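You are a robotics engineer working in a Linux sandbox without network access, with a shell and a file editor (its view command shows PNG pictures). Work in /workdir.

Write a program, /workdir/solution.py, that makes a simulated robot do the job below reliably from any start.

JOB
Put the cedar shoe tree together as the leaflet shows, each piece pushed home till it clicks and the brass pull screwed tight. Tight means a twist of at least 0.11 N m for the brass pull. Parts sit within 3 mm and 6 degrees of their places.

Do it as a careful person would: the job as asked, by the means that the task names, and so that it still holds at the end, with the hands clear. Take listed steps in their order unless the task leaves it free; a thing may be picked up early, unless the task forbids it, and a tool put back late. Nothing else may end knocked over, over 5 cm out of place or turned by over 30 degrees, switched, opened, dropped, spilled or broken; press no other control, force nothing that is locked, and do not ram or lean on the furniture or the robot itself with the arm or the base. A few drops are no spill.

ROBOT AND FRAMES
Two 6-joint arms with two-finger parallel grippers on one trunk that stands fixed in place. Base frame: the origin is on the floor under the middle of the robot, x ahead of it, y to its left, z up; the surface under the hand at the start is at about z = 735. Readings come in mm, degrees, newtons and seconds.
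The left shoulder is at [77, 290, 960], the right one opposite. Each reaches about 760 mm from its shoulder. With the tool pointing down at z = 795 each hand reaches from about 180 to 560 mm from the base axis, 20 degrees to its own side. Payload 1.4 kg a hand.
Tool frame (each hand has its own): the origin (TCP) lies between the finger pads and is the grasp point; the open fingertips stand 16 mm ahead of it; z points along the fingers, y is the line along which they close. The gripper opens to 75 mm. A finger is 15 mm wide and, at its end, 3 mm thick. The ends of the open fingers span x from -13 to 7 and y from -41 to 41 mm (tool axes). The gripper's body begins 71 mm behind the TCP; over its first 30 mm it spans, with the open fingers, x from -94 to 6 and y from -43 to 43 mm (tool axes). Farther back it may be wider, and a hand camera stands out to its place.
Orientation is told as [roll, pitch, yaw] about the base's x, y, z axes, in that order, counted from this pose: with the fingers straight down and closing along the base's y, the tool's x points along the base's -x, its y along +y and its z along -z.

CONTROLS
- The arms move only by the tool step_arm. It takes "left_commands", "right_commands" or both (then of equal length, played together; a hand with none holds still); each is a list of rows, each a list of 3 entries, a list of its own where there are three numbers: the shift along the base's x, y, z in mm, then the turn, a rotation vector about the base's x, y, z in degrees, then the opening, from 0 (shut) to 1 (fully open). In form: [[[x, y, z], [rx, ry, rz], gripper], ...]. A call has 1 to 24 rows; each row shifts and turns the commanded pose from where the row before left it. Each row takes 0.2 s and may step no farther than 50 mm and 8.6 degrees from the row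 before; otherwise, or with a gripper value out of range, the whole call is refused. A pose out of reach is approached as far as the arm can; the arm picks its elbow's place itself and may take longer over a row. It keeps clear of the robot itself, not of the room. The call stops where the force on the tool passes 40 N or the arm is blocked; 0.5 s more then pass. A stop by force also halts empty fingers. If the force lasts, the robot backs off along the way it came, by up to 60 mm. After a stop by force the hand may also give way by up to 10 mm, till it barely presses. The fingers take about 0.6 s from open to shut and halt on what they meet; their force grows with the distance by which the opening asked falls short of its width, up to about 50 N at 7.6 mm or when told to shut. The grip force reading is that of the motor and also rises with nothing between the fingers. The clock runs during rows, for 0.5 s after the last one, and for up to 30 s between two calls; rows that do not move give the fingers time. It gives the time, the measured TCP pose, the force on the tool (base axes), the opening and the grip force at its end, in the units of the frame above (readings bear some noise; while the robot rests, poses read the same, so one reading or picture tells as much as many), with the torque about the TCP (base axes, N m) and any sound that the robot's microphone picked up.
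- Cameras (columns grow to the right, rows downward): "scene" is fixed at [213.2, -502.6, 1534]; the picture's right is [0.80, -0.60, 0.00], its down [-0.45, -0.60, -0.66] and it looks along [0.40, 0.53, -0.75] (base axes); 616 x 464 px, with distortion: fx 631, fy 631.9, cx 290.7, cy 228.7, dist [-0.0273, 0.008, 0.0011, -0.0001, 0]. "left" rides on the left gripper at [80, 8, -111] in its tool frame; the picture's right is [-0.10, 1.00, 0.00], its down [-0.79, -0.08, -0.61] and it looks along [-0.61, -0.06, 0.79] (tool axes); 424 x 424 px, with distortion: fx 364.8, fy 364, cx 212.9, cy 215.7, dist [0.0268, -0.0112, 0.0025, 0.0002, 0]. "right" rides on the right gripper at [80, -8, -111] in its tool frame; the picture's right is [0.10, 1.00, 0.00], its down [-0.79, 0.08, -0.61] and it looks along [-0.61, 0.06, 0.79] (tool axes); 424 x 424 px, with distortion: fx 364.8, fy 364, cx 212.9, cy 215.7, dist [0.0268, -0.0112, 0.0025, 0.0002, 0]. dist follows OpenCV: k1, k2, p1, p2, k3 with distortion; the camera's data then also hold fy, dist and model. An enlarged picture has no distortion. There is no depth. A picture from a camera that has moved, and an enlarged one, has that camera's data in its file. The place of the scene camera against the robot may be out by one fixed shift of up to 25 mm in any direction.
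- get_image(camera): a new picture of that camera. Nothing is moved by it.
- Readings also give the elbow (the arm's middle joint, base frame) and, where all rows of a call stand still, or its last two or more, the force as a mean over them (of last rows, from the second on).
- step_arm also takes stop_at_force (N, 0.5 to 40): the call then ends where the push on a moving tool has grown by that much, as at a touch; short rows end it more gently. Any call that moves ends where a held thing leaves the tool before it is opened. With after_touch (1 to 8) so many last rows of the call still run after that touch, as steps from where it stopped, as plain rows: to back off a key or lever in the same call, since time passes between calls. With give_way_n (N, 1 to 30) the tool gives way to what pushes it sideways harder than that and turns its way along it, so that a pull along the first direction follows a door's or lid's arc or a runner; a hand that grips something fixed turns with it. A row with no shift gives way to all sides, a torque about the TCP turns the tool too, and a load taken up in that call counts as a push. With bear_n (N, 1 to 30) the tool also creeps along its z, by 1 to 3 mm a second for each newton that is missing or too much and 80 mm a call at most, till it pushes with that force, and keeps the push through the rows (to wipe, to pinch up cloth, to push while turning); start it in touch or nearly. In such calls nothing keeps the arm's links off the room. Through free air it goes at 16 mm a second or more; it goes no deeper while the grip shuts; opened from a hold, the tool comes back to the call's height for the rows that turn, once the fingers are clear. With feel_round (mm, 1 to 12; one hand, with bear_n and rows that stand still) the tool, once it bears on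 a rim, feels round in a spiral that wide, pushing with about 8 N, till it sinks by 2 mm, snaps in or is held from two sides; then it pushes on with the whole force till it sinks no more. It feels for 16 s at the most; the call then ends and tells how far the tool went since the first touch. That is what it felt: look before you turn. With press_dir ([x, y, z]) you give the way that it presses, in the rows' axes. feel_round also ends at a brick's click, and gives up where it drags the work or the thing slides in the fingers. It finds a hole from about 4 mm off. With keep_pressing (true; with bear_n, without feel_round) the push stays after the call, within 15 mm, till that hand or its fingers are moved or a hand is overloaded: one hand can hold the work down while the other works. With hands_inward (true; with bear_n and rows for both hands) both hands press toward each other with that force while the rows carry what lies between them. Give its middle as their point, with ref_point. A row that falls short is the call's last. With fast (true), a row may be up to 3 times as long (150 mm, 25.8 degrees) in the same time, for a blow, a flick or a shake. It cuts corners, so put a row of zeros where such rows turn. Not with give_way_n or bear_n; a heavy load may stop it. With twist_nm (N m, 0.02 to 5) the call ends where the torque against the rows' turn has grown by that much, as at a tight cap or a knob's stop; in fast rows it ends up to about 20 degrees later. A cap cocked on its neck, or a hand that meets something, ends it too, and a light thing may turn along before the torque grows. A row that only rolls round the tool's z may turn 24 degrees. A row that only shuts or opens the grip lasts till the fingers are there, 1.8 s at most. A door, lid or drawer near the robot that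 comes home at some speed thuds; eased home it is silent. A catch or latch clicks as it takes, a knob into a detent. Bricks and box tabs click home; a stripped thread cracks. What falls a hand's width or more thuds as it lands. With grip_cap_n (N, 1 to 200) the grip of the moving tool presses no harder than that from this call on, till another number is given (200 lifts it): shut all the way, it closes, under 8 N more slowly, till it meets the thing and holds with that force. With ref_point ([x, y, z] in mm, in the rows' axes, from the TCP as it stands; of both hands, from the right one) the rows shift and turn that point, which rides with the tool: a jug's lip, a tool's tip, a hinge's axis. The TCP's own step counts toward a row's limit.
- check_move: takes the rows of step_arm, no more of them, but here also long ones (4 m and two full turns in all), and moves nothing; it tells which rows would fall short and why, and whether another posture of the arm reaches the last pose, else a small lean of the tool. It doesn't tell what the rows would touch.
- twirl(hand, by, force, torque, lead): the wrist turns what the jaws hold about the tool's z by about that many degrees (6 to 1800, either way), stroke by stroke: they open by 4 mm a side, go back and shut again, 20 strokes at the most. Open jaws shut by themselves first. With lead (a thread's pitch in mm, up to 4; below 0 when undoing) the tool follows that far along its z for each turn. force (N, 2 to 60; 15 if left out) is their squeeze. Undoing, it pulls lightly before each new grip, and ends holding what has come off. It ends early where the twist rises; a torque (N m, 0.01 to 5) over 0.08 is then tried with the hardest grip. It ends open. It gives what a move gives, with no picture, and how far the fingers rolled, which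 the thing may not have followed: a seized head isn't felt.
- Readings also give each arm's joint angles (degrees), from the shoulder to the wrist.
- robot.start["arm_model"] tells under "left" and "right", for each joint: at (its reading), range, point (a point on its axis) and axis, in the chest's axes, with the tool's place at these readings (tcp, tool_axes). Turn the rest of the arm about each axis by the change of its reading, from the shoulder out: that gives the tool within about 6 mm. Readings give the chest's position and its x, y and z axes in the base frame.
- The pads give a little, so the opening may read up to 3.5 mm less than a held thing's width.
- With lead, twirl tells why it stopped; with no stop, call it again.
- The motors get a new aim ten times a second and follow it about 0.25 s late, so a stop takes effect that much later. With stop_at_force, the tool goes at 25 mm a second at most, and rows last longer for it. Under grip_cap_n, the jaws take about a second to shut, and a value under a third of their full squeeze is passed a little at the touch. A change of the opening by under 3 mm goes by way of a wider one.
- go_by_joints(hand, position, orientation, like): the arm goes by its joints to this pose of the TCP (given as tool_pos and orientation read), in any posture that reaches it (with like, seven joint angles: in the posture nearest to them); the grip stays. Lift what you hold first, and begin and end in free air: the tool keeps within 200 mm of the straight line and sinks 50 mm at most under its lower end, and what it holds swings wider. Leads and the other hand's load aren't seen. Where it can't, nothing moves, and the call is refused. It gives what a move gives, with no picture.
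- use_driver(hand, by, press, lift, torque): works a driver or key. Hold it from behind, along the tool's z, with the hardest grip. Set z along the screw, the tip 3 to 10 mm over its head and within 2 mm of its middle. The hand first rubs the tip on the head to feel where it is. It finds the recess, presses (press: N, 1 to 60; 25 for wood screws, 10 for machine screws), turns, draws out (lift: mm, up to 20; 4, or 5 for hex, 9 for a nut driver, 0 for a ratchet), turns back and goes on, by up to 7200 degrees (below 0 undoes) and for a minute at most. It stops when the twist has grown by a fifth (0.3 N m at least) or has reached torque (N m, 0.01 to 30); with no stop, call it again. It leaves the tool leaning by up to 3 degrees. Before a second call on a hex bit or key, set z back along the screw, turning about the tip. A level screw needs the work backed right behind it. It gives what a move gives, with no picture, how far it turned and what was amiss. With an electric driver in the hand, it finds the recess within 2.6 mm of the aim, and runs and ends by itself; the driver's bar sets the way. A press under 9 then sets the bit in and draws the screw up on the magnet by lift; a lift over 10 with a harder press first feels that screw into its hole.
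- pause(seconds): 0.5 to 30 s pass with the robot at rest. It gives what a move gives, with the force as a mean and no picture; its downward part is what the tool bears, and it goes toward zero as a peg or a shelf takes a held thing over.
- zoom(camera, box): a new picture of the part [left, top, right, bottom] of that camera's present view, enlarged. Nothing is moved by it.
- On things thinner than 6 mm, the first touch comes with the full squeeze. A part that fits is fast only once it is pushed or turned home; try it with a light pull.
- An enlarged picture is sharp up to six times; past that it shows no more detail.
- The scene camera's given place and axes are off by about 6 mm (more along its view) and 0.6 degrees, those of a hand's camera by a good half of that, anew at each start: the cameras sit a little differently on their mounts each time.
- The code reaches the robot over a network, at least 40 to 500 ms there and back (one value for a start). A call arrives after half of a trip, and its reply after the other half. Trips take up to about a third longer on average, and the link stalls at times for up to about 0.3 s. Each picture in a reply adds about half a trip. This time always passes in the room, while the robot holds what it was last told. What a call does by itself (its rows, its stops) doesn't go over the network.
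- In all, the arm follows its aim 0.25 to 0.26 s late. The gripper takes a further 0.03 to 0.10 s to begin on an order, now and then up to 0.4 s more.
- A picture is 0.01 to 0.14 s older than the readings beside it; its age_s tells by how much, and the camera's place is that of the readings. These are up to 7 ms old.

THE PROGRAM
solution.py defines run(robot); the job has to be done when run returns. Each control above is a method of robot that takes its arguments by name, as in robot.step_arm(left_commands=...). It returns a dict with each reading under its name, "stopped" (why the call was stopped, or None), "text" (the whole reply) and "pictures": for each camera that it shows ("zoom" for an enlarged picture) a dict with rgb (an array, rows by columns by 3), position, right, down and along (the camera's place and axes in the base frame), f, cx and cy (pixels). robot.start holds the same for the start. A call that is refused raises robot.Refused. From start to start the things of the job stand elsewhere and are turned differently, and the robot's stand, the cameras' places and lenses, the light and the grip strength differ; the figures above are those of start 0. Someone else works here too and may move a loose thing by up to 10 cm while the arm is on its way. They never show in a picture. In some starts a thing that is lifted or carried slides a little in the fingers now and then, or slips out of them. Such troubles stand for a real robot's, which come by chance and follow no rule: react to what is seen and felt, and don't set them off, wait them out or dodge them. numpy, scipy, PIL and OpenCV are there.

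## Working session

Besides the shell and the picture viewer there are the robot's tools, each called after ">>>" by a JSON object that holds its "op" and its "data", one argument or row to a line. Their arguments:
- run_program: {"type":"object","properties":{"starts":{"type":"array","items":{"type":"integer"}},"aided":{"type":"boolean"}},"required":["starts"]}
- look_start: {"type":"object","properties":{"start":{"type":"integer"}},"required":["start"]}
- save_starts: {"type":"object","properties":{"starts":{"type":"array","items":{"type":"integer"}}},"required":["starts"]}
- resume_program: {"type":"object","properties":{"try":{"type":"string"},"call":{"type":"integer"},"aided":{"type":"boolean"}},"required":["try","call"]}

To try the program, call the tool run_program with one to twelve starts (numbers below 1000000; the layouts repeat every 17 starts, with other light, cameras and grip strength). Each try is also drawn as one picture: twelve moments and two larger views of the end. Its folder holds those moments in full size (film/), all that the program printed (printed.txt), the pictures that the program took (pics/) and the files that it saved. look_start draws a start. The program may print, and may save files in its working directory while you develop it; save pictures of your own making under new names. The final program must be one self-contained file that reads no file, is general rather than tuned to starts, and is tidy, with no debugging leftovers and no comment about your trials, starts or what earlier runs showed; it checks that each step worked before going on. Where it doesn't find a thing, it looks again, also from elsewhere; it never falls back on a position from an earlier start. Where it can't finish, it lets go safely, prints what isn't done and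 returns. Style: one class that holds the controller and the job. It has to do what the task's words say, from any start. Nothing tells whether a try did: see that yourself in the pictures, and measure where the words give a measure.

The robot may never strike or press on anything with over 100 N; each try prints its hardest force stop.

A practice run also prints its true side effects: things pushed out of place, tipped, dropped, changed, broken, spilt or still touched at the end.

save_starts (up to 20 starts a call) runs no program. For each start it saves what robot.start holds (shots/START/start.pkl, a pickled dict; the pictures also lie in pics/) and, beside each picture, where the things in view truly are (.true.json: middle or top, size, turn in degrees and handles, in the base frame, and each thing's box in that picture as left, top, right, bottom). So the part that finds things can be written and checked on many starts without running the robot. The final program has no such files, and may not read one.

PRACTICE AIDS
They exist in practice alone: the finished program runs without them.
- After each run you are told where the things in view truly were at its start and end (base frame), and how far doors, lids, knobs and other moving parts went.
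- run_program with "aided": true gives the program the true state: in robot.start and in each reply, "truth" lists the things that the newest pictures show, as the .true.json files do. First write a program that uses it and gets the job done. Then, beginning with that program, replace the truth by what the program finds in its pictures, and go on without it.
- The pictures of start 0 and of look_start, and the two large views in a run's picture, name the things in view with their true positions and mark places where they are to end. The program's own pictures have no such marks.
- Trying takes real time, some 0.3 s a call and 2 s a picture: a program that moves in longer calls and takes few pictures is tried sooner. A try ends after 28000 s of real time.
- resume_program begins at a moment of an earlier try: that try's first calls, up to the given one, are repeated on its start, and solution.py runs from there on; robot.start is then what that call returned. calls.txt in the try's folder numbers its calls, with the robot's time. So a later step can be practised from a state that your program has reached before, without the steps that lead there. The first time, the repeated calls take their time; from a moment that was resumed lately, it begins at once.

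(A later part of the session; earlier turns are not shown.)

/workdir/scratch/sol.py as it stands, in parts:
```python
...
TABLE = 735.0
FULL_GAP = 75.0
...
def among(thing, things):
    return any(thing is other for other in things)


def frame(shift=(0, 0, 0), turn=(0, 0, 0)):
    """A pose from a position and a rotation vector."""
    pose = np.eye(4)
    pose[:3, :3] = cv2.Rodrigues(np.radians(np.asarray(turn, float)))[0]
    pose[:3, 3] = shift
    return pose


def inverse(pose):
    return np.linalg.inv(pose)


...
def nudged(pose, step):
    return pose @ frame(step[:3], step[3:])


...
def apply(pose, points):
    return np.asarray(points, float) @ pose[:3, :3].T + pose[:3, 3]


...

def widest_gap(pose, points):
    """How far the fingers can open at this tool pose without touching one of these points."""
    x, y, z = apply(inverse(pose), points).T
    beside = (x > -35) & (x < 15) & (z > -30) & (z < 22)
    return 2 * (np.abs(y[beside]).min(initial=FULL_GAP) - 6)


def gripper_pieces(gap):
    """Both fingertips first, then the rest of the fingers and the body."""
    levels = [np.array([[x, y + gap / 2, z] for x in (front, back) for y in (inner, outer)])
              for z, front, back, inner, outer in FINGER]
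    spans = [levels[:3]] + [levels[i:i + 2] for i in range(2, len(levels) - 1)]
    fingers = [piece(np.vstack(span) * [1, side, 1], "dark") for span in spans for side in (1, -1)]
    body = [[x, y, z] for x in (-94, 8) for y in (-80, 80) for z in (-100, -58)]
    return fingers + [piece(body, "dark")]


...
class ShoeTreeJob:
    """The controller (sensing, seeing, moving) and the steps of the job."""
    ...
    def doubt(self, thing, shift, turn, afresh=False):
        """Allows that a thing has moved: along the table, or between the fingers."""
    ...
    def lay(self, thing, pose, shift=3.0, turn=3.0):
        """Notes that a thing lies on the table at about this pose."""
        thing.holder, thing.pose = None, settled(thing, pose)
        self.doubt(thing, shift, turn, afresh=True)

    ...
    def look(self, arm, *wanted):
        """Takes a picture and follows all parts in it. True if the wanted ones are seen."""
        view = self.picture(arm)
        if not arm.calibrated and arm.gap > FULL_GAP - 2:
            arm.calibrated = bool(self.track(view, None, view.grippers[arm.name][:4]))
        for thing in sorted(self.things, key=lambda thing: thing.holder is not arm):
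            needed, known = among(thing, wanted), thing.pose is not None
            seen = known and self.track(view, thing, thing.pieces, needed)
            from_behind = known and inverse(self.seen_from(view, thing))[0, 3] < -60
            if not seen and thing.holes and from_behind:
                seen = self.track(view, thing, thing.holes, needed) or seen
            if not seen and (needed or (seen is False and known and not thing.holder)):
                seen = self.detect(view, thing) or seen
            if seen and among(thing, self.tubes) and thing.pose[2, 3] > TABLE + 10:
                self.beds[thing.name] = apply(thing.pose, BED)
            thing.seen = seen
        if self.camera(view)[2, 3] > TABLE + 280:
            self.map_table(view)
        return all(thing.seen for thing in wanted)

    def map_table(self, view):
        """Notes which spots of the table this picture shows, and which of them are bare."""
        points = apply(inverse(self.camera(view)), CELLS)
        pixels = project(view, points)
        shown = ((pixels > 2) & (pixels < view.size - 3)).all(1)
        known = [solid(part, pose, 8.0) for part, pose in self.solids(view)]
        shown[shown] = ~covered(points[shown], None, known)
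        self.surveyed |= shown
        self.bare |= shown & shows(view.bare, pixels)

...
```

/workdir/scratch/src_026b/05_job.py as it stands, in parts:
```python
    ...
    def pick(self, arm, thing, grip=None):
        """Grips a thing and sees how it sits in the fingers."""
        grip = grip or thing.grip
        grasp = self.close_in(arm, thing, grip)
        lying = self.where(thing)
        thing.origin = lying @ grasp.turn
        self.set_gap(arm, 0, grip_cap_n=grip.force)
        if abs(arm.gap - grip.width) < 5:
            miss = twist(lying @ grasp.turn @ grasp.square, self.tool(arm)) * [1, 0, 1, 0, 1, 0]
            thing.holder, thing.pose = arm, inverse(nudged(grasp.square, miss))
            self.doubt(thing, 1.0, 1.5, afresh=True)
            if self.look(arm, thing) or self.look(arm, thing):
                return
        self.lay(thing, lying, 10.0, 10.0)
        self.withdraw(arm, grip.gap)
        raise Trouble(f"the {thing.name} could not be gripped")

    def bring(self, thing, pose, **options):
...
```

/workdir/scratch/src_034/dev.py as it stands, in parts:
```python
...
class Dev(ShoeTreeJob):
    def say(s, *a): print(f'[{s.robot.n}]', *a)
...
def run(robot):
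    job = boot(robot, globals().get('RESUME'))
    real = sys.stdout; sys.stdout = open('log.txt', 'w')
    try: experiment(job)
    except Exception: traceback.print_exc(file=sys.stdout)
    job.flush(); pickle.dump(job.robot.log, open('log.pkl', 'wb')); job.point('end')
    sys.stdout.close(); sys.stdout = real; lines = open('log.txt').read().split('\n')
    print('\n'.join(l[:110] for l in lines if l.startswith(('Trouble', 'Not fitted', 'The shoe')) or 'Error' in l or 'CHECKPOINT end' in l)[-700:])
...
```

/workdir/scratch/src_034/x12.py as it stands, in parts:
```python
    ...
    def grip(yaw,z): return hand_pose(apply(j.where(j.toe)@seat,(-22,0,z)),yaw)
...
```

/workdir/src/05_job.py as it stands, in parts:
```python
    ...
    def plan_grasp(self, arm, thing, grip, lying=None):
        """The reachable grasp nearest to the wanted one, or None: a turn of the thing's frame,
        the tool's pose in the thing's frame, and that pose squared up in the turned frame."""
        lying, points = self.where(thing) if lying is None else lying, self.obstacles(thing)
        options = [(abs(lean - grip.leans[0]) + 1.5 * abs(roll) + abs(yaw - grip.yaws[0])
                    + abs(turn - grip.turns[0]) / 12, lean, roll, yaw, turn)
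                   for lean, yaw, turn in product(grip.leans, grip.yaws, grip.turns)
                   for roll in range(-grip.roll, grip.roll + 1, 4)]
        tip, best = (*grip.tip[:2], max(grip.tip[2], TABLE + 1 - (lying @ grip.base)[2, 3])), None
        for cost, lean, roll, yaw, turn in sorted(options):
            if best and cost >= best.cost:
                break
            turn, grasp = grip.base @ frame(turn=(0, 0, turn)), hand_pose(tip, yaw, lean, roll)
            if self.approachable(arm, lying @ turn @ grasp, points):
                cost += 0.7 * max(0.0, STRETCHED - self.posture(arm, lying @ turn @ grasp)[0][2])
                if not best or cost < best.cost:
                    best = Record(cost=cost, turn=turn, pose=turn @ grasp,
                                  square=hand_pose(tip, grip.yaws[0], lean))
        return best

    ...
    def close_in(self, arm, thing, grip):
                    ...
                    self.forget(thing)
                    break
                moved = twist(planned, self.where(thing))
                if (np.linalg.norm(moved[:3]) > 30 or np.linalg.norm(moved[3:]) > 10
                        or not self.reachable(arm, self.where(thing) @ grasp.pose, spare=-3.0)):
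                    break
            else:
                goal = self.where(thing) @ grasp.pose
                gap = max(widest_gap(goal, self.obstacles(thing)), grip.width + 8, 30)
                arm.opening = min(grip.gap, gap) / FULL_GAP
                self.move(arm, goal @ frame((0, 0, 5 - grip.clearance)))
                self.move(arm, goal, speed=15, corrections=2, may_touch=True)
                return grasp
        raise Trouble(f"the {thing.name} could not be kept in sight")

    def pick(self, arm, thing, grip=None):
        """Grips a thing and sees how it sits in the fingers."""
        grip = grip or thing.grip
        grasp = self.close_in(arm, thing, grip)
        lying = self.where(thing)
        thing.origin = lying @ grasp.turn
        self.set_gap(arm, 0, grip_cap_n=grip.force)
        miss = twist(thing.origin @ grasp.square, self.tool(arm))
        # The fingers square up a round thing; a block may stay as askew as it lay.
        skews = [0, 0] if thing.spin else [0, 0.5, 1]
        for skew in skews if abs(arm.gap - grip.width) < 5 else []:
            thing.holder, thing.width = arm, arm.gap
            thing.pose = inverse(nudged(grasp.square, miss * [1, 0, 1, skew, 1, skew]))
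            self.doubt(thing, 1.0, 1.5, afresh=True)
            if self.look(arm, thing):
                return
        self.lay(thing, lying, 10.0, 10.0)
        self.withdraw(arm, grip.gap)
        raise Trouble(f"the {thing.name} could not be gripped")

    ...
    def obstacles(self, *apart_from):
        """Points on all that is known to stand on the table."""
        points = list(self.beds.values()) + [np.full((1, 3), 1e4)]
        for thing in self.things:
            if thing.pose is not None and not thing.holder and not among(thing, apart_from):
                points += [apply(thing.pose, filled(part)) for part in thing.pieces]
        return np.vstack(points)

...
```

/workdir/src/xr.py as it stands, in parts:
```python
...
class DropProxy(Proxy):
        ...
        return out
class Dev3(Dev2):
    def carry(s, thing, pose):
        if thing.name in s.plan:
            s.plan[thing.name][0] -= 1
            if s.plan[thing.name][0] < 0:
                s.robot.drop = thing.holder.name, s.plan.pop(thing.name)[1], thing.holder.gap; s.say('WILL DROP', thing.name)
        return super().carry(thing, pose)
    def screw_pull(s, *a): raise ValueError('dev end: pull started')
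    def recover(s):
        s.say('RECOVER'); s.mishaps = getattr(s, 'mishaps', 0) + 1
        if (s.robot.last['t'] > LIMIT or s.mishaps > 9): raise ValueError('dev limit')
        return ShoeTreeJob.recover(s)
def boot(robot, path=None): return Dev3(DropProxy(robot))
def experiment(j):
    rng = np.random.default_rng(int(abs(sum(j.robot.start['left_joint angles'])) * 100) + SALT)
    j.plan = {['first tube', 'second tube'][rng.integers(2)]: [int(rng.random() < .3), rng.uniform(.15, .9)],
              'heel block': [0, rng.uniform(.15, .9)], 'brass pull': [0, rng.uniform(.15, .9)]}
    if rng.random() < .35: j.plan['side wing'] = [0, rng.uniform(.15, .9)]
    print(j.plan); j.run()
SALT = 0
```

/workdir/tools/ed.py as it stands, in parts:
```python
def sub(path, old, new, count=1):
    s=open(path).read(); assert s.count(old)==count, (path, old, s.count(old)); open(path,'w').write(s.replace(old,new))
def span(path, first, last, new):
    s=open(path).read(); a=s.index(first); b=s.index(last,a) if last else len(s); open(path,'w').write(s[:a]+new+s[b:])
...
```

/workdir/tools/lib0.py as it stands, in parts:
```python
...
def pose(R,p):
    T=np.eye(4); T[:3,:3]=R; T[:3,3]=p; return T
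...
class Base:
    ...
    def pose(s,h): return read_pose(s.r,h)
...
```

View /workdir/scratch/b.png

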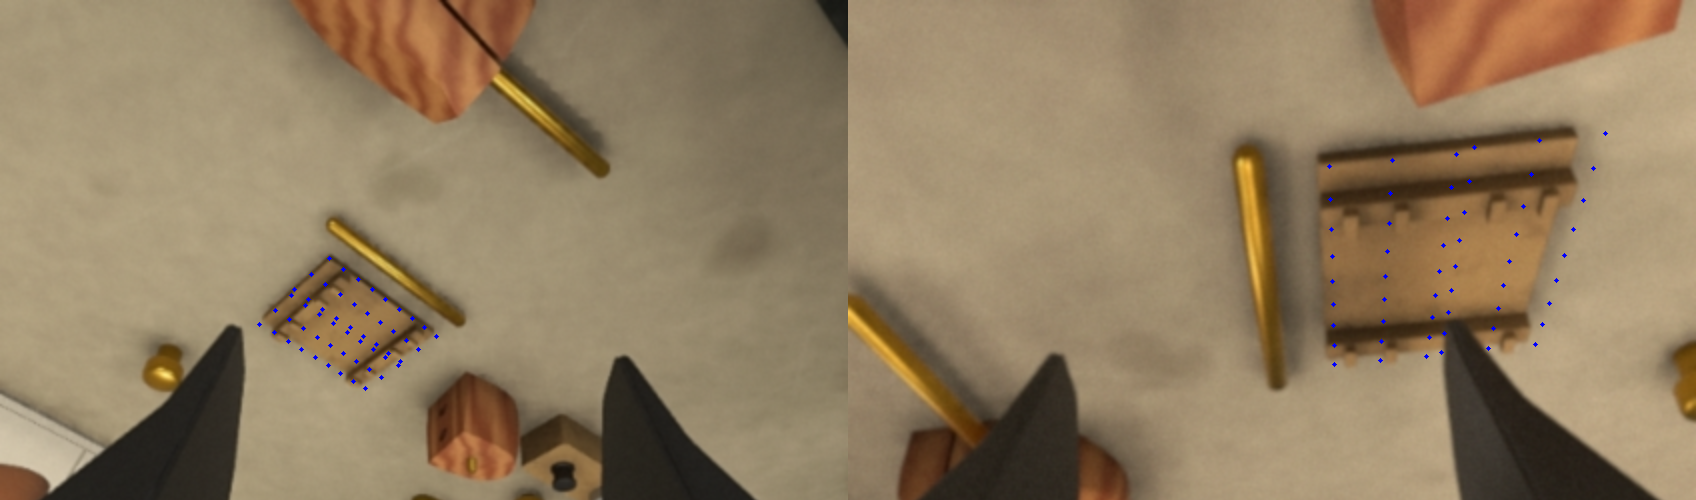

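```bash
cd /workdir; cat > scratch/e81.py <<'EOF'
import sys; sys.path.insert(0,'tools')
from ed import *
span(P,'def widest_gap(','def gripper_pieces(','''def finger_room(pose, points, grip):
    """How far each finger opens at this tool pose. Where one of these points leaves a finger
    little room, the other opens wider, so that the thing is pushed clear as they shut."""
    x, y, z = apply(inverse(pose), points).T
    beside = (x > -35) & (x < 15) & (z > -30) & (z < 22)
    free = [np.abs(y[beside & side]).min(initial=FULL_GAP) - 6 for side in (y > 0, y <= 0)]
    free = np.maximum(free, grip.width / 2 + 4)
    narrow = min(*free, grip.gap / 2)
    return np.minimum(free, min(grip.gap - narrow, narrow + 14))


''')
sub(J,'''                gap = max(widest_gap(goal, self.obstacles(thing)), grip.width + 8, 30)
                arm.opening = min(grip.gap, gap) / FULL_GAP
''','''                sides = finger_room(goal, self.obstacles(thing), grip)
                if self.cradled(thing):
                    sides[:] = grip.gap / 2
                goal = goal @ frame((0, (sides[0] - sides[1]) / 2, 0))
                arm.opening = sides.sum() / FULL_GAP
''')
sub(M,'''            if seen and among(thing, self.tubes) and thing.pose[2, 3] > TABLE + 10:
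''','''            if seen and self.cradled(thing):
''')
sub(M,'''    def map_table(self, view):''','''    def cradled(self, thing):
        """Whether this is a tube that lies on the tube rest."""
        return among(thing, self.tubes) and thing.pose[2, 3] > TABLE + 10

    def map_table(self, view):''')
sub(J,'''        tip, best = (*grip.tip[:2], max(grip.tip[2], TABLE + 1 - (lying @ grip.base)[2, 3])), None
''','''        floor, best = TABLE + 1 - (lying @ grip.base)[2, 3], None
''')
sub(J,'''            turn, grasp = grip.base''','''            sunk = grip.width / 2 * abs(np.sin(np.radians(roll)))
            tip = (*grip.tip[:2], max(grip.tip[2], floor + sunk))
            turn, grasp = grip.base''')
span(J,'''        for skew in skews if abs(arm.gap''','''        self.lay(thing, lying, 10.0, 10.0)''','''        if abs(arm.gap - grip.width) < 5:
            thing.holder, thing.width = arm, arm.gap
            for skew in skews:
                thing.pose = inverse(nudged(grasp.square, miss * [1, 0, 1, skew, 1, skew]))
                self.doubt(thing, 1.0, 1.5, afresh=True)
                if self.look(arm, thing):
                    return
            if thing.seen is None:
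                return  # something hides it; it is looked at again once it has been lifted
''')
EOF
python scratch/e81.py; grep -n 'widest_gap' src/0*.py; sed -n '/def pick/,/def bring/p' src/05_job.py
python - <<'EOF'
s=open('/workdir/scratch/xdrop.py').read()
s=s[:s.index('class Dev3')]+'''class Dev3(Dev2):
    def carry(s, thing, pose):
        if s.plan.get(thing.name) and s.fresh_pick:
            s.robot.drop = thing.holder.name, s.plan[thing.name].pop(0), thing.holder.gap; s.say('WILL DROP', thing.name)
        s.fresh_pick = False
        return super().carry(thing, pose)
    def pick(s, *a):
        s.fresh_pick = True; return super().pick(*a)
    def attempt(s, part, step):
        if part is s.heel: raise ValueError('dev end: tubes in')
        return super().attempt(part, step)
    def recover(s):
        s.say('RECOVER'); s.mishaps = getattr(s, 'mishaps', 0) + 1; s.robot.drop = None
        if (s.robot.last['t'] > LIMIT or s.mishaps > 12): raise ValueError('dev limit')
        return ShoeTreeJob.recover(s)
def boot(robot, path=None): return Dev3(DropProxy(robot))
def experiment(j):
    rng = np.random.default_rng(int(abs(sum(j.robot.start['left_joint angles'])) * 100) + 1)
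    j.plan = {n: [rng.uniform(.1, .5), rng.uniform(.65, .95)] for n in ('first tube', 'second tube')}
    print(j.plan); j.run()
LIMIT = 650
'''
open('/workdir/scratch/xdrop2.py','w').write(s)
EOF
cp scratch/xdrop2.py src/xr.py; tools/build.sh src/dev.py src/xf.py src/xr.py; python scratch/t13.py > scratch/o4.txt 2>&1; diff scratch/o3.txt scratch/o4.txt | head -20
```

```text
    def pick(self, arm, thing, grip=None):
        """Grips a thing and sees how it sits in the fingers."""
        grip = grip or thing.grip
        grasp = self.close_in(arm, thing, grip)
        lying = self.where(thing)
        thing.origin = lying @ grasp.turn
        self.set_gap(arm, 0, grip_cap_n=grip.force)
        miss = twist(thing.origin @ grasp.square, self.tool(arm))
        # The fingers square up a round thing; a block may stay as askew as it lay.
        skews = [0, 0] if thing.spin else [0, 0.5, 1]
        if abs(arm.gap - grip.width) < 5:
            thing.holder, thing.width = arm, arm.gap
            for skew in skews:
                thing.pose = inverse(nudged(grasp.square, miss * [1, 0, 1, skew, 1, skew]))
                self.doubt(thing, 1.0, 1.5, afresh=True)
                if self.look(arm, thing):
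                    return
            if thing.seen is None:
                return  # something hides it; it is looked at again once it has been lifted
        self.lay(thing, lying, 10.0, 10.0)
        self.withdraw(arm, grip.gap)
        raise Trouble(f"the {thing.name} could not be gripped")

    def bring(self, thing, pose, **options):
1c1
< 0 r:toe (296,-80,-90) r:side l:first l:second l:heel[-8,0,2] r:brass (400,160,70) l:brass -120..50 0.8
---
> 0 r:toe (296,-80,-90) r:side l:first l:second l:heel[-8,0,2] r:brass (400,160,70) l:brass -120..50 0.9
4c4
< 3 r:toe[4,0,-1] MISS3 (304,-100,-90) r:side l:first l:second l:heel r:brass (400,-60,40) l:brass -120..50 0.7
---
> 3 r:toe[4,0,-1] MISS3 (304,-100,-90) r:side l:first l:second l:heel r:brass (400,-60,40) l:brass -120..50 0.8
6c6
< 5 r:toe (304,180,-90) r:side l:first l:second l:heel r:brass (408,120,-10) l:brass -120..50 1.5
---
> 5 r:toe (304,180,-90) r:side l:first l:second l:heel r:brass (408,120,-10) l:brass -120..50 1.6
9c9
< 8 r:toe[4,0,-1] MISS7 (328,-80,-90) r:side[4,0,11] l:first[-19,0,7] l:second[-11,0,4] l:heel[-8,0,2] r:brass (432,0,20) l:brass -120..50 1.4
---
> 8 r:toe[4,0,-1] MISS7 (328,-80,-90) r:side[4,0,11] l:first[-19,0,7] l:second[-11,0,4] l:heel[-8,0,2] r:brass (432,0,20) l:brass -120..50 1.5
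16,17c16,17
< 15 r:toe (328,180,-90) r:side l:first l:second l:heel[-11,1,-9] r:brass (448,60,20) l:brass -120..50 1.0
< 16 r:toe (320,160,-90) r:side l:first l:second l:heel r:brass (424,100,-10) l:brass -120..50 0.8
---
```

>>> {"op": "run_program", "data": {
  "starts": [0,1,4,5,7,8,11,12,13,14,15,16],
  "aided": true
}}

```text
start 0: the program ran to its end; ended at 215 s after 110 calls; force stops 0; side effects: none; picture: runs/058_start0/film.png
truly, at the start (base frame, mm): cedar toe block middle [549.0, -99.0, 761.0], turned -168.0 degrees; cedar side wing middle [471.0, -115.0, 759.0], turned -71.0 degrees; brass tube middle [393.0, 44.0, 753.0], turned 148.0 degrees; brass tube middle [427.0, 23.0, 753.0], turned 148.0 degrees; cedar heel block middle [561.0, 118.0, 760.0], turned -3.0 degrees; brass pull middle [377.0, -89.0, 749.0], turned -12.0 degrees; tube rest middle [410.0, 33.0, 744.0], turned -122.0 degrees; pivot pin middle [430.0, 278.0, 759.0], turned 180.0 degrees; last pin middle [430.0, 330.0, 773.0], turned 180.0 degrees; pin block middle [430.0, 330.0, 749.0], turned -90.0 degrees; knurled nut middle [505.0, 325.0, 744.0], turned 180.0 degrees; tie bar middle [567.0, 325.0, 740.0], turned -88.0 degrees
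truly, at the end (base frame, mm): cedar toe block middle [305.0, -145.0, 761.0], turned 150.0 degrees; cedar side wing middle [264.0, -139.0, 759.0], turned -76.0 degrees; brass tube middle [391.0, 45.0, 753.0], turned 148.0 degrees; brass tube middle [623.0, -99.0, 740.0], turned -28.0 degrees; cedar heel block middle [561.0, 118.0, 760.0], turned -3.0 degrees; brass pull middle [377.0, -89.0, 749.0], turned -12.0 degrees; pivot pin middle [430.0, 382.0, 759.0], turned 180.0 degrees; last pin middle [430.0, 330.0, 773.0], turned 180.0 degrees; pin block middle [430.0, 330.0, 749.0], turned -90.0 degrees; pivot pin middle [430.0, 278.0, 759.0], turned 180.0 degrees; height ring middle [505.0, 385.0, 741.0], turned 180.0 degrees; knurled nut middle [505.0, 325.0, 744.0], turned 180.0 degrees; tie bar middle [567.0, 325.0, 740.0], turned -88.0 degrees; clamp arm middle [498.0, 696.0, 748.0], turned -93.0 degrees; tube rest middle [408.0, 34.0, 744.0], turned -122.0 degrees
ble with the first tube: the first tube has slipped out of the fingers.
Trouble with the first tube: the first tube cannot be stood up within reach.
Trouble with the first tube: the first tube cannot be stood up within reach.
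Trouble with the first tube: the first tube cannot be stood up within reach.
Trouble with the first tube: the first tube cannot be stood up within reach.
Trouble with the first tube: the first tube cannot be stood up within reach.
Trouble with the first tube: the first tube cannot be stood up within reach.
Trouble with the first tube: the first tube cannot be stood up within reach.
Not fitted: first tube, second tube, heel block, brass pull.
[110] CHECKPOINT end t 214.7

start 1: the program ran to its end; ended at 716 s after 380 calls; force stops 0; side effects: none; picture: runs/058_start1/film.png
truly, at the start (base frame, mm): cedar toe block middle [549.0, -149.0, 761.0], turned -168.0 degrees; cedar side wing middle [458.0, -49.0, 759.0], turned -23.0 degrees; brass tube middle [347.0, -9.0, 753.0], turned 175.0 degrees; brass tube middle [387.0, -12.0, 753.0], turned 175.0 degrees; cedar heel block middle [467.0, 130.0, 760.0], turned -11.0 degrees; brass pull middle [566.0, -312.0, 749.0], turned -77.0 degrees; pivot pin middle [430.0, 228.0, 759.0], turned 180.0 degrees; tube rest middle [367.0, -11.0, 744.0], turned -95.0 degrees; last pin middle [430.0, 280.0, 773.0], turned 180.0 degrees; pin block middle [430.0, 280.0, 749.0], turned -90.0 degrees; pivot pin middle [430.0, 332.0, 759.0], turned 180.0 degrees; height ring middle [505.0, 335.0, 741.0], turned 180.0 degrees; tie bar middle [567.0, 275.0, 740.0], turned -88.0 degrees
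truly, at the end (base frame, mm): cedar toe block middle [329.0, 115.0, 761.0], turned 138.0 degrees; cedar side wing middle [288.0, 122.0, 759.0], turned -58.0 degrees; brass tube middle [320.0, 209.0, 749.0], turned 179.0 degrees; cedar heel block middle [467.0, 130.0, 760.0], turned -11.0 degrees; brass pull middle [566.0, -312.0, 749.0], turned -77.0 degrees; last pin middle [430.0, 280.0, 773.0], turned 180.0 degrees; pin block middle [430.0, 280.0, 749.0], turned -90.0 degrees; pivot pin middle [430.0, 228.0, 759.0], turned 180.0 degrees; tube rest middle [365.0, -11.0, 744.0], turned -96.0 degrees; knurled nut middle [505.0, 275.0, 744.0], turned 180.0 degrees; tie bar middle [567.0, 275.0, 740.0], turned -88.0 degrees
first tube has slipped out of the fingers.
Trouble with the second tube: the second tube has slipped out of the fingers.
Trouble with the second tube: the second tube is not to be found.
Trouble with the second tube: the second tube is not to be found.
Trouble with the second tube: the second tube is not to be found.
Trouble with the second tube: the second tube is not to be found.
Trouble with the second tube: the second tube is not to be found.
Trouble with the second tube: the second tube is not to be found.
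RuntimeError: the second tube is not to be found
    if (s.robot.last['t'] > LIMIT or s.mishaps > 12): raise ValueError('dev limit')
ValueError: dev limit
[380] CHECKPOINT end t 716.1

start 4: the program ran to its end; ended at 419 s after 245 calls; force stops 0; side effects: none; picture: runs/058_start4/film.png
truly, at the start (base frame, mm): cedar toe block middle [549.0, -99.0, 761.0], turned -168.0 degrees; cedar side wing middle [452.0, -161.0, 759.0], turned -59.0 degrees; brass tube middle [525.0, 75.0, 753.0], turned 173.0 degrees; brass tube middle [565.0, 70.0, 753.0], turned 173.0 degrees; cedar heel block middle [444.0, 153.0, 760.0], turned -12.0 degrees; brass pull middle [631.0, -109.0, 749.0], turned 40.0 degrees; pivot pin middle [430.0, 382.0, 759.0], turned 180.0 degrees; pin block middle [430.0, 330.0, 749.0], turned -90.0 degrees; pivot pin middle [430.0, 278.0, 759.0], turned 180.0 degrees; height ring middle [505.0, 385.0, 741.0], turned 180.0 degrees; knurled nut middle [505.0, 325.0, 744.0], turned 180.0 degrees; tube rest middle [545.0, 72.0, 744.0], turned -97.0 degrees; clamp arm middle [498.0, 696.0, 748.0], turned -93.0 degrees; tie bar middle [567.0, 325.0, 740.0], turned -88.0 degrees
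truly, at the end (base frame, mm): cedar toe block middle [349.0, -141.0, 761.0], turned -3.0 degrees; cedar side wing middle [308.0, -133.0, 759.0], turned 67.0 degrees; brass tube middle [341.0, -46.0, 771.0], turned 178.0 degrees; brass tube middle [341.0, -46.0, 749.0], turned -2.0 degrees; cedar heel block middle [444.0, 153.0, 760.0], turned -19.0 degrees; brass pull middle [631.0, -109.0, 749.0], turned 40.0 degrees; tube rest middle [546.0, 72.0, 744.0], turned -97.0 degrees; pin block middle [430.0, 330.0, 749.0], turned -90.0 degrees; knurled nut middle [505.0, 325.0, 744.0], turned 180.0 degrees; tie bar middle [567.0, 325.0, 740.0], turned -88.0 degrees; height ring middle [505.0, 385.0, 741.0], turned 180.0 degrees
Trouble with the first tube: the first tube has slipped out of the fingers.
Trouble with the first tube: the first tube has slipped out of the fingers.
Trouble with the second tube: the second tube has slipped out of the fingers.
Trouble with the second tube: the second tube has slipped out of the fingers.
    if part is s.heel: raise ValueError('dev end: tubes in')
ValueError: dev end: tubes in
[245] CHECKPOINT end t 418.6

start 5: the program ran to its end; ended at 632 s after 326 calls; force stops 0; side effects: wt tube1 on the floor; picture: runs/058_start5/film.png
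truly, at the start (base frame, mm): cedar toe block middle [549.0, -149.0, 761.0], turned -168.0 degrees; cedar side wing middle [474.0, -129.0, 759.0], turned -44.0 degrees; brass tube middle [373.0, -9.0, 753.0], turned -147.0 degrees; brass tube middle [407.0, 13.0, 753.0], turned -147.0 degrees; cedar heel block middle [516.0, 119.0, 760.0], turned 22.0 degrees; brass pull middle [450.0, -330.0, 749.0], turned -148.0 degrees; pivot pin middle [430.0, 228.0, 759.0], turned 180.0 degrees; tube rest middle [391.0, 3.0, 744.0], turned -57.0 degrees; last pin middle [430.0, 280.0, 773.0], turned 180.0 degrees; pin block middle [430.0, 280.0, 749.0], turned -90.0 degrees; pivot pin middle [430.0, 332.0, 759.0], turned 180.0 degrees; knurled nut middle [505.0, 275.0, 744.0], turned 180.0 degrees; height ring middle [505.0, 335.0, 741.0], turned 180.0 degrees; tie bar middle [567.0, 275.0, 740.0], turned -88.0 degrees
truly, at the end (base frame, mm): cedar toe block middle [311.0, 117.0, 761.0], turned 163.0 degrees; cedar side wing middle [270.0, 122.0, 759.0], turned -73.0 degrees; brass tube middle [407.0, 13.0, 753.0], turned -146.0 degrees; cedar heel block middle [516.0, 119.0, 760.0], turned 22.0 degrees; brass pull middle [450.0, -330.0, 749.0], turned -148.0 degrees; pivot pin middle [430.0, 332.0, 759.0], turned 180.0 degrees; last pin middle [430.0, 280.0, 773.0], turned 180.0 degrees; pin block middle [430.0, 280.0, 749.0], turned -90.0 degrees; pivot pin middle [430.0, 228.0, 759.0], turned 180.0 degrees; height ring middle [505.0, 335.0, 741.0], turned 180.0 degrees; knurled nut middle [505.0, 275.0, 744.0], turned 180.0 degrees; tie bar middle [567.0, 275.0, 740.0], turned -88.0 degrees; clamp arm middle [498.0, 646.0, 748.0], turned -93.0 degrees; tube rest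 middle [391.0, 2.0, 744.0], turned -56.0 degrees
Trouble with the first tube: the first tube has slipped out of the fingers.
Trouble with the first tube: the first tube is not to be found.
Trouble with the first tube: the first tube is not to be found.
Trouble with the first tube: the first tube is not to be found.
Trouble with the first tube: the first tube is not to be found.
Trouble with the first tube: the first tube is not to be found.
Trouble with the first tube: the first tube is not to be found.
Trouble with the first tube: the first tube is not to be found.
Not fitted: first tube, second tube, heel block, brass pull.
[326] CHECKPOINT end t 632.2

start 7: the program ran to its end; ended at 464 s after 269 calls; force stops 0; side effects: none; picture: runs/058_start7/film.png
truly, at the start (base frame, mm): cedar toe block middle [599.0, -149.0, 761.0], turned -168.0 degrees; cedar side wing middle [504.0, -201.0, 759.0], turned -12.0 degrees; brass tube middle [398.0, -2.0, 753.0], turned 174.0 degrees; brass tube middle [437.0, -6.0, 753.0], turned 174.0 degrees; cedar heel block middle [488.0, 148.0, 760.0], turned -15.0 degrees; brass pull middle [532.0, -291.0, 749.0], turned -12.0 degrees; pivot pin middle [480.0, 228.0, 759.0], turned 180.0 degrees; tube rest middle [418.0, -4.0, 744.0], turned -96.0 degrees; last pin middle [480.0, 280.0, 773.0], turned 180.0 degrees; pin block middle [480.0, 280.0, 749.0], turned -90.0 degrees; pivot pin middle [480.0, 332.0, 759.0], turned 180.0 degrees; knurled nut middle [555.0, 275.0, 744.0], turned 180.0 degrees; height ring middle [555.0, 335.0, 741.0], turned 180.0 degrees; tie bar middle [617.0, 275.0, 740.0], turned -88.0 degrees
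truly, at the end (base frame, mm): cedar toe block middle [324.0, -147.0, 761.0], turned 96.0 degrees; cedar side wing middle [282.0, -142.0, 759.0], turned -95.0 degrees; brass tube middle [307.0, -53.0, 771.0], turned -177.0 degrees; brass tube middle [307.0, -53.0, 749.0], turned -177.0 degrees; cedar heel block middle [488.0, 148.0, 760.0], turned -15.0 degrees; brass pull middle [532.0, -291.0, 749.0], turned -12.0 degrees; tube rest middle [417.0, -5.0, 744.0], turned -96.0 degrees; pivot pin middle [480.0, 228.0, 759.0], turned 180.0 degrees; last pin middle [480.0, 280.0, 773.0], turned 180.0 degrees; pin block middle [480.0, 280.0, 749.0], turned -90.0 degrees; knurled nut middle [555.0, 275.0, 744.0], turned 180.0 degrees; tie bar middle [617.0, 275.0, 740.0], turned -88.0 degrees
Trouble with the first tube: the first tube has slipped out of the fingers.
Trouble with the first tube: the first tube has slipped out of the fingers.
Trouble with the second tube: the second tube has slipped out of the fingers.
Trouble with the second tube: the second tube has slipped out of the fingers.
    if part is s.heel: raise ValueError('dev end: tubes in')
ValueError: dev end: tubes in
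[269] CHECKPOINT end t 463.6

start 8: the program ran to its end; ended at 743 s after 427 calls; force stops 0; side effects: wt toe is still touched; wt tube1 is still touched; picture: runs/058_start8/film.png
truly, at the start (base frame, mm): cedar toe block middle [599.0, -249.0, 761.0], turned -168.0 degrees; cedar side wing middle [512.0, -284.0, 759.0], turned -27.0 degrees; brass tube middle [478.0, -103.0, 753.0], turned 163.0 degrees; brass tube middle [517.0, -115.0, 753.0], turned 163.0 degrees; cedar heel block middle [538.0, 35.0, 760.0], turned -14.0 degrees; brass pull middle [515.0, -396.0, 749.0], turned 22.0 degrees; pivot pin middle [480.0, 128.0, 759.0], turned 180.0 degrees; pin block middle [480.0, 180.0, 749.0], turned -90.0 degrees; tube rest middle [498.0, -109.0, 744.0], turned -107.0 degrees; pivot pin middle [480.0, 232.0, 759.0], turned 180.0 degrees; tie bar middle [617.0, 175.0, 740.0], turned -88.0 degrees
truly, at the end (base frame, mm): cedar toe block middle [320.0, -196.0, 761.0], turned -124.0 degrees; cedar side wing middle [281.0, -183.0, 759.0], turned -171.0 degrees; brass tube middle [325.0, -64.0, 769.0], turned -7.0 degrees; brass tube middle [323.0, -101.0, 749.0], turned 172.0 degrees; cedar heel block middle [538.0, 35.0, 760.0], turned -14.0 degrees; brass pull middle [515.0, -396.0, 749.0], turned 22.0 degrees; tube rest middle [493.0, -110.0, 744.0], turned -108.0 degrees; pivot pin middle [480.0, 128.0, 759.0], turned 180.0 degrees; pin block middle [480.0, 180.0, 749.0], turned -90.0 degrees; knurled nut middle [555.0, 175.0, 744.0], turned 180.0 degrees; height ring middle [555.0, 235.0, 741.0], turned 180.0 degrees; tie bar middle [617.0, 175.0, 740.0], turned -88.0 degrees
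Trouble with the first tube: the first tube has slipped out of the fingers.
Trouble with the first tube: the first tube has slipped out of the fingers.
Trouble with the second tube: the second tube has slipped out of the fingers.
Trouble with the second tube: the second tube has slipped out of the fingers.
Trouble with the second tube: the toe block is not where it should be.
Trouble with the second tube: the second tube does not go home.
RuntimeError: the second tube does not go home
    if (s.robot.last['t'] > LIMIT or s.mishaps > 12): raise ValueError('dev limit')
ValueError: dev limit
[427] CHECKPOINT end t 742.6

start 11: the program ran to its end; ended at 565 s after 263 calls; force stops 0; side effects: none; picture: runs/058_start11/film.png
truly, at the start (base frame, mm): cedar toe block middle [599.0, -199.0, 761.0], turned -168.0 degrees; cedar side wing middle [493.0, -188.0, 759.0], turned -57.0 degrees; brass tube middle [473.0, -13.0, 753.0], turned 177.0 degrees; brass tube middle [513.0, -15.0, 753.0], turned 177.0 degrees; cedar heel block middle [494.0, 106.0, 760.0], turned 33.0 degrees; brass pull middle [595.0, -86.0, 749.0], turned 34.0 degrees; pivot pin middle [480.0, 178.0, 759.0], turned 180.0 degrees; last pin middle [480.0, 230.0, 773.0], turned 180.0 degrees; tube rest middle [493.0, -14.0, 744.0], turned -93.0 degrees; pin block middle [480.0, 230.0, 749.0], turned -90.0 degrees; pivot pin middle [480.0, 282.0, 759.0], turned 180.0 degrees; knurled nut middle [555.0, 225.0, 744.0], turned 180.0 degrees; height ring middle [555.0, 285.0, 741.0], turned 180.0 degrees; tie bar middle [617.0, 225.0, 740.0], turned -88.0 degrees
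truly, at the end (base frame, mm): cedar toe block middle [325.0, -140.0, 761.0], turned 100.0 degrees; cedar side wing middle [284.0, -136.0, 759.0], turned -74.0 degrees; brass tube middle [309.0, -46.0, 749.0], turned 4.0 degrees; brass tube middle [309.0, -46.0, 771.0], turned -176.0 degrees; cedar heel block middle [494.0, 106.0, 760.0], turned 33.0 degrees; brass pull middle [595.0, -86.0, 749.0], turned 34.0 degrees; tube rest middle [494.0, -20.0, 744.0], turned -93.0 degrees; pivot pin middle [480.0, 178.0, 759.0], turned 180.0 degrees; pin block middle [480.0, 230.0, 749.0], turned -90.0 degrees; tie bar middle [617.0, 225.0, 740.0], turned -88.0 degrees
Trouble with the first tube: the first tube has slipped out of the fingers.
Trouble with the first tube: the first tube has slipped out of the fingers.
Trouble with the second tube: the second tube has slipped out of the fingers.
Trouble with the second tube: the second tube has slipped out of the fingers.
    if part is s.heel: raise ValueError('dev end: tubes in')
ValueError: dev end: tubes in
[263] CHECKPOINT end t 565.0

start 12: the program ran to its end; ended at 553 s after 308 calls; force stops 0; side effects: none; picture: runs/058_start12/film.png
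truly, at the start (base frame, mm): cedar toe block middle [549.0, -149.0, 761.0], turned -168.0 degrees; cedar side wing middle [492.0, -238.0, 759.0], turned -47.0 degrees; brass tube middle [498.0, 22.0, 753.0], turned -149.0 degrees; brass tube middle [532.0, 42.0, 753.0], turned -149.0 degrees; cedar heel block middle [558.0, 143.0, 760.0], turned 27.0 degrees; brass pull middle [393.0, -201.0, 749.0], turned -79.0 degrees; pivot pin middle [430.0, 228.0, 759.0], turned 180.0 degrees; last pin middle [430.0, 280.0, 773.0], turned 180.0 degrees; pin block middle [430.0, 280.0, 749.0], turned -90.0 degrees; pivot pin middle [430.0, 332.0, 759.0], turned 180.0 degrees; tube rest middle [515.0, 32.0, 744.0], turned -59.0 degrees; height ring middle [505.0, 335.0, 741.0], turned 180.0 degrees; tie bar middle [567.0, 275.0, 740.0], turned -88.0 degrees
truly, at the end (base frame, mm): cedar toe block middle [321.0, -144.0, 761.0], turned -39.0 degrees; cedar side wing middle [280.0, -136.0, 759.0], turned 74.0 degrees; brass tube middle [580.0, 91.0, 739.0], turned -113.0 degrees; brass tube middle [531.0, 42.0, 753.0], turned 31.0 degrees; cedar heel block middle [533.0, 146.0, 760.0], turned 6.0 degrees; brass pull middle [393.0, -201.0, 749.0], turned -79.0 degrees; pivot pin middle [430.0, 332.0, 759.0], turned 180.0 degrees; last pin middle [430.0, 280.0, 773.0], turned 180.0 degrees; pin block middle [430.0, 280.0, 749.0], turned -90.0 degrees; pivot pin middle [430.0, 228.0, 759.0], turned 180.0 degrees; height ring middle [505.0, 335.0, 741.0], turned 180.0 degrees; knurled nut middle [505.0, 275.0, 744.0], turned 180.0 degrees; tie bar middle [567.0, 275.0, 740.0], turned -88.0 degrees; clamp arm middle [498.0, 646.0, 748.0], turned -93.0 degrees
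Trouble with the first tube: the first tube has slipped out of the fingers.
Trouble with the first tube: the left hand fell 18 mm short of its goal.
Trouble with the first tube: the first tube could not be gripped.
Trouble with the first tube: the first tube could not be gripped.
Trouble with the first tube: the first tube could not be kept in sight.
Trouble with the first tube: the first tube could not be gripped.
Trouble with the first tube: the first tube could not be gripped.
Trouble with the first tube: the first tube could not be gripped.
Not fitted: first tube, second tube, heel block, brass pull.
[308] CHECKPOINT end t 553.1

start 13: the program ran to its end; ended at 542 s after 283 calls; force stops 0; side effects: none; picture: runs/058_start13/film.png
truly, at the start (base frame, mm): cedar toe block middle [549.0, -199.0, 761.0], turned -168.0 degrees; cedar side wing middle [462.0, -225.0, 759.0], turned -17.0 degrees; brass tube middle [504.0, -35.0, 753.0], turned -166.0 degrees; brass tube middle [543.0, -26.0, 753.0], turned -166.0 degrees; cedar heel block middle [480.0, 98.0, 760.0], turned 8.0 degrees; brass pull middle [445.0, -105.0, 749.0], turned 64.0 degrees; pivot pin middle [430.0, 178.0, 759.0], turned 180.0 degrees; last pin middle [430.0, 230.0, 773.0], turned 180.0 degrees; tube rest middle [524.0, -31.0, 744.0], turned -76.0 degrees; pin block middle [430.0, 230.0, 749.0], turned -90.0 degrees; pivot pin middle [430.0, 282.0, 759.0], turned 180.0 degrees; knurled nut middle [505.0, 225.0, 744.0], turned 180.0 degrees; height ring middle [505.0, 285.0, 741.0], turned 180.0 degrees; shoe tree leaflet middle [735.0, -117.0, 868.0], turned -93.0 degrees; tie bar middle [567.0, 225.0, 740.0], turned -88.0 degrees
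truly, at the end (base frame, mm): cedar toe block middle [333.0, -137.0, 761.0], turned 104.0 degrees; cedar side wing middle [292.0, -131.0, 759.0], turned -41.0 degrees; brass tube middle [321.0, -43.0, 771.0], turned -179.0 degrees; brass tube middle [321.0, -43.0, 749.0], turned -179.0 degrees; cedar heel block middle [480.0, 98.0, 760.0], turned 8.0 degrees; brass pull middle [457.0, -115.0, 749.0], turned 58.0 degrees; pivot pin middle [430.0, 178.0, 759.0], turned 180.0 degrees; last pin middle [430.0, 230.0, 773.0], turned 180.0 degrees; pin block middle [430.0, 230.0, 749.0], turned -90.0 degrees; tube rest middle [548.0, -61.0, 744.0], turned -95.0 degrees; knurled nut middle [505.0, 225.0, 744.0], turned 180.0 degrees; tie bar middle [567.0, 225.0, 740.0], turned -88.0 degrees; shoe tree leaflet middle [735.0, -117.0, 868.0], turned -93.0 degrees
Trouble with the side wing: the toe block has slid in the fingers.
Trouble with the first tube: the first tube has slipped out of the fingers.
Trouble with the first tube: the left hand fell 17 mm short of its goal.
Trouble with the first tube: the first tube has slipped out of the fingers.
Trouble with the second tube: the second tube has slipped out of the fingers.
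Trouble with the second tube: the second tube has slipped out of the fingers.
Trouble with the second tube: the left hand fell 15 mm short of its goal.
    if part is s.heel: raise ValueError('dev end: tubes in')
ValueError: dev end: tubes in
[283] CHECKPOINT end t 541.5

start 14: the program ran to its end; ended at 498 s after 247 calls; force stops 0; side effects: none; picture: runs/058_start14/film.png
truly, at the start (base frame, mm): cedar toe block middle [549.0, -99.0, 761.0], turned -168.0 degrees; cedar side wing middle [440.0, -141.0, 759.0], turned -48.0 degrees; brass tube middle [399.0, 17.0, 753.0], turned -158.0 degrees; brass tube middle [436.0, 32.0, 753.0], turned -158.0 degrees; cedar heel block middle [531.0, 190.0, 760.0], turned 25.0 degrees; brass pull middle [514.0, 4.0, 749.0], turned -18.0 degrees; pivot pin middle [430.0, 278.0, 759.0], turned 180.0 degrees; tube rest middle [418.0, 24.0, 744.0], turned -68.0 degrees; last pin middle [430.0, 330.0, 773.0], turned 180.0 degrees; pin block middle [430.0, 330.0, 749.0], turned -90.0 degrees; pivot pin middle [430.0, 382.0, 759.0], turned 180.0 degrees; knurled nut middle [505.0, 325.0, 744.0], turned 180.0 degrees; height ring middle [505.0, 385.0, 741.0], turned 180.0 degrees; tie bar middle [567.0, 325.0, 740.0], turned -88.0 degrees
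truly, at the end (base frame, mm): cedar toe block middle [310.0, -138.0, 761.0], turned 100.0 degrees; cedar side wing middle [268.0, -133.0, 759.0], turned -83.0 degrees; brass tube middle [296.0, -44.0, 771.0], turned -178.0 degrees; cedar heel block middle [531.0, 190.0, 760.0], turned 25.0 degrees; brass pull middle [514.0, 4.0, 749.0], turned -18.0 degrees; tube rest middle [417.0, 24.0, 744.0], turned -69.0 degrees; pivot pin middle [430.0, 278.0, 759.0], turned 180.0 degrees; last pin middle [430.0, 330.0, 773.0], turned 180.0 degrees; pin block middle [430.0, 330.0, 749.0], turned -90.0 degrees; knurled nut middle [505.0, 325.0, 744.0], turned 180.0 degrees; pivot pin middle [430.0, 382.0, 759.0], turned 180.0 degrees; tie bar middle [567.0, 325.0, 740.0], turned -88.0 degrees; height ring middle [505.0, 385.0, 741.0], turned 180.0 degrees
Trouble with the first tube: the first tube has slipped out of the fingers.
Trouble with the first tube: the first tube has slipped out of the fingers.
Trouble with the second tube: the second tube has slipped out of the fingers.
Trouble with the second tube: the second tube has slipped out of the fingers.
    if part is s.heel: raise ValueError('dev end: tubes in')
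ValueError: dev end: tubes in
[247] CHECKPOINT end t 497.5

start 15: the program ran to its end; ended at 680 s after 302 calls; force stops 0; side effects: none; picture: runs/058_start15/film.png
truly, at the start (base frame, mm): cedar toe block middle [549.0, -149.0, 761.0], turned -168.0 degrees; cedar side wing middle [462.0, -71.0, 759.0], turned -41.0 degrees; brass tube middle [336.0, -28.0, 753.0], turned -175.0 degrees; brass tube middle [376.0, -25.0, 753.0], turned -175.0 degrees; cedar heel block middle [575.0, 136.0, 760.0], turned -16.0 degrees; brass pull middle [581.0, -57.0, 749.0], turned -134.0 degrees; pivot pin middle [430.0, 228.0, 759.0], turned 180.0 degrees; last pin middle [430.0, 280.0, 773.0], turned 180.0 degrees; tube rest middle [356.0, -26.0, 744.0], turned -85.0 degrees; pin block middle [430.0, 280.0, 749.0], turned -90.0 degrees; pivot pin middle [430.0, 332.0, 759.0], turned 180.0 degrees; knurled nut middle [505.0, 275.0, 744.0], turned 180.0 degrees; height ring middle [505.0, 335.0, 741.0], turned 180.0 degrees; tie bar middle [567.0, 275.0, 740.0], turned -88.0 degrees
truly, at the end (base frame, mm): cedar toe block middle [333.0, 116.0, 761.0], turned 84.0 degrees; cedar side wing middle [292.0, 123.0, 759.0], turned -86.0 degrees; brass tube middle [336.0, -28.0, 753.0], turned -176.0 degrees; cedar heel block middle [575.0, 136.0, 760.0], turned -16.0 degrees; brass pull middle [581.0, -57.0, 749.0], turned -134.0 degrees; pivot pin middle [430.0, 332.0, 759.0], turned 180.0 degrees; last pin middle [430.0, 280.0, 773.0], turned 180.0 degrees; tube rest middle [356.0, -26.0, 744.0], turned -85.0 degrees; pin block middle [430.0, 280.0, 749.0], turned -90.0 degrees; pivot pin middle [430.0, 228.0, 759.0], turned 180.0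 degrees; height ring middle [505.0, 335.0, 741.0], turned 180.0 degrees; knurled nut middle [505.0, 275.0, 744.0], turned 180.0 degrees; tie bar middle [567.0, 275.0, 740.0], turned -88.0 degrees; clamp arm middle [498.0, 646.0, 748.0], turned -93.0 degrees
Trouble with the first tube: the first tube has slipped out of the fingers.
Trouble with the first tube: the first tube is not to be found.
Trouble with the first tube: the first tube is not to be found.
Trouble with the first tube: the first tube is not to be found.
Trouble with the first tube: the first tube is not to be found.
Trouble with the first tube: the first tube is not to be found.
Trouble with the first tube: the first tube is not to be found.
RuntimeError: the first tube is not to be found
    if (s.robot.last['t'] > LIMIT or s.mishaps > 12): raise ValueError('dev limit')
ValueError: dev limit
[302] CHECKPOINT end t 679.6

start 16: the program ran to its end; ended at 341 s after 203 calls; force stops 5, the hardest at 44 N; side effects: none; picture: runs/058_start16/film.png
truly, at the start (base frame, mm): cedar toe block middle [549.0, -149.0, 761.0], turned -168.0 degrees; cedar side wing middle [448.0, -260.0, 759.0], turned -27.0 degrees; brass tube middle [375.0, -38.0, 753.0], turned -164.0 degrees; brass tube middle [413.0, -26.0, 753.0], turned -164.0 degrees; cedar heel block middle [494.0, 70.0, 760.0], turned 15.0 degrees; brass pull middle [666.0, -281.0, 749.0], turned 138.0 degrees; tube rest middle [394.0, -32.0, 744.0], turned -74.0 degrees; pivot pin middle [430.0, 228.0, 759.0], turned 180.0 degrees; last pin middle [430.0, 280.0, 773.0], turned 180.0 degrees; pin block middle [430.0, 280.0, 749.0], turned -90.0 degrees; pivot pin middle [430.0, 332.0, 759.0], turned 180.0 degrees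; height ring middle [505.0, 335.0, 741.0], turned 180.0 degrees; tie bar middle [567.0, 275.0, 740.0], turned -88.0 degrees
truly, at the end (base frame, mm): cedar toe block middle [346.0, 113.0, 761.0], turned 109.0 degrees; cedar side wing middle [304.0, 120.0, 759.0], turned -80.0 degrees; brass tube middle [361.0, 176.0, 740.0], turned -153.0 degrees; brass tube middle [416.0, -26.0, 753.0], turned 16.0 degrees; cedar heel block middle [494.0, 70.0, 760.0], turned 15.0 degrees; brass pull middle [666.0, -281.0, 749.0], turned 138.0 degrees; last pin middle [427.0, 254.0, 773.0], turned 166.0 degrees; pin block middle [426.0, 253.0, 749.0], turned -106.0 degrees; pivot pin middle [411.0, 203.0, 759.0], turned 164.0 degrees; tie bar middle [567.0, 275.0, 740.0], turned -88.0 degrees; tube rest middle [396.0, -31.0, 744.0], turned -74.0 degrees
first tube: the left hand fell 29 mm short of its goal.
Trouble with the first tube: the left arm was stopped (stopped in row 3 (left hand): the force on the tool pas
Trouble with the first tube: the left arm was stopped (stopped in row 3 (left hand): the force on the tool pas
Trouble with the first tube: the left arm was stopped (stopped in row 3 (left hand): the force on the tool pas
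Trouble with the first tube: the left arm was stopped (stopped in row 4 (left hand): the force on the tool pas
Trouble with the first tube: the left arm was stopped (stopped in row 4 (left hand): the force on the tool pas
Not fitted: first tube, second tube, heel block, brass pull.
[203] CHECKPOINT end t 340.7
```

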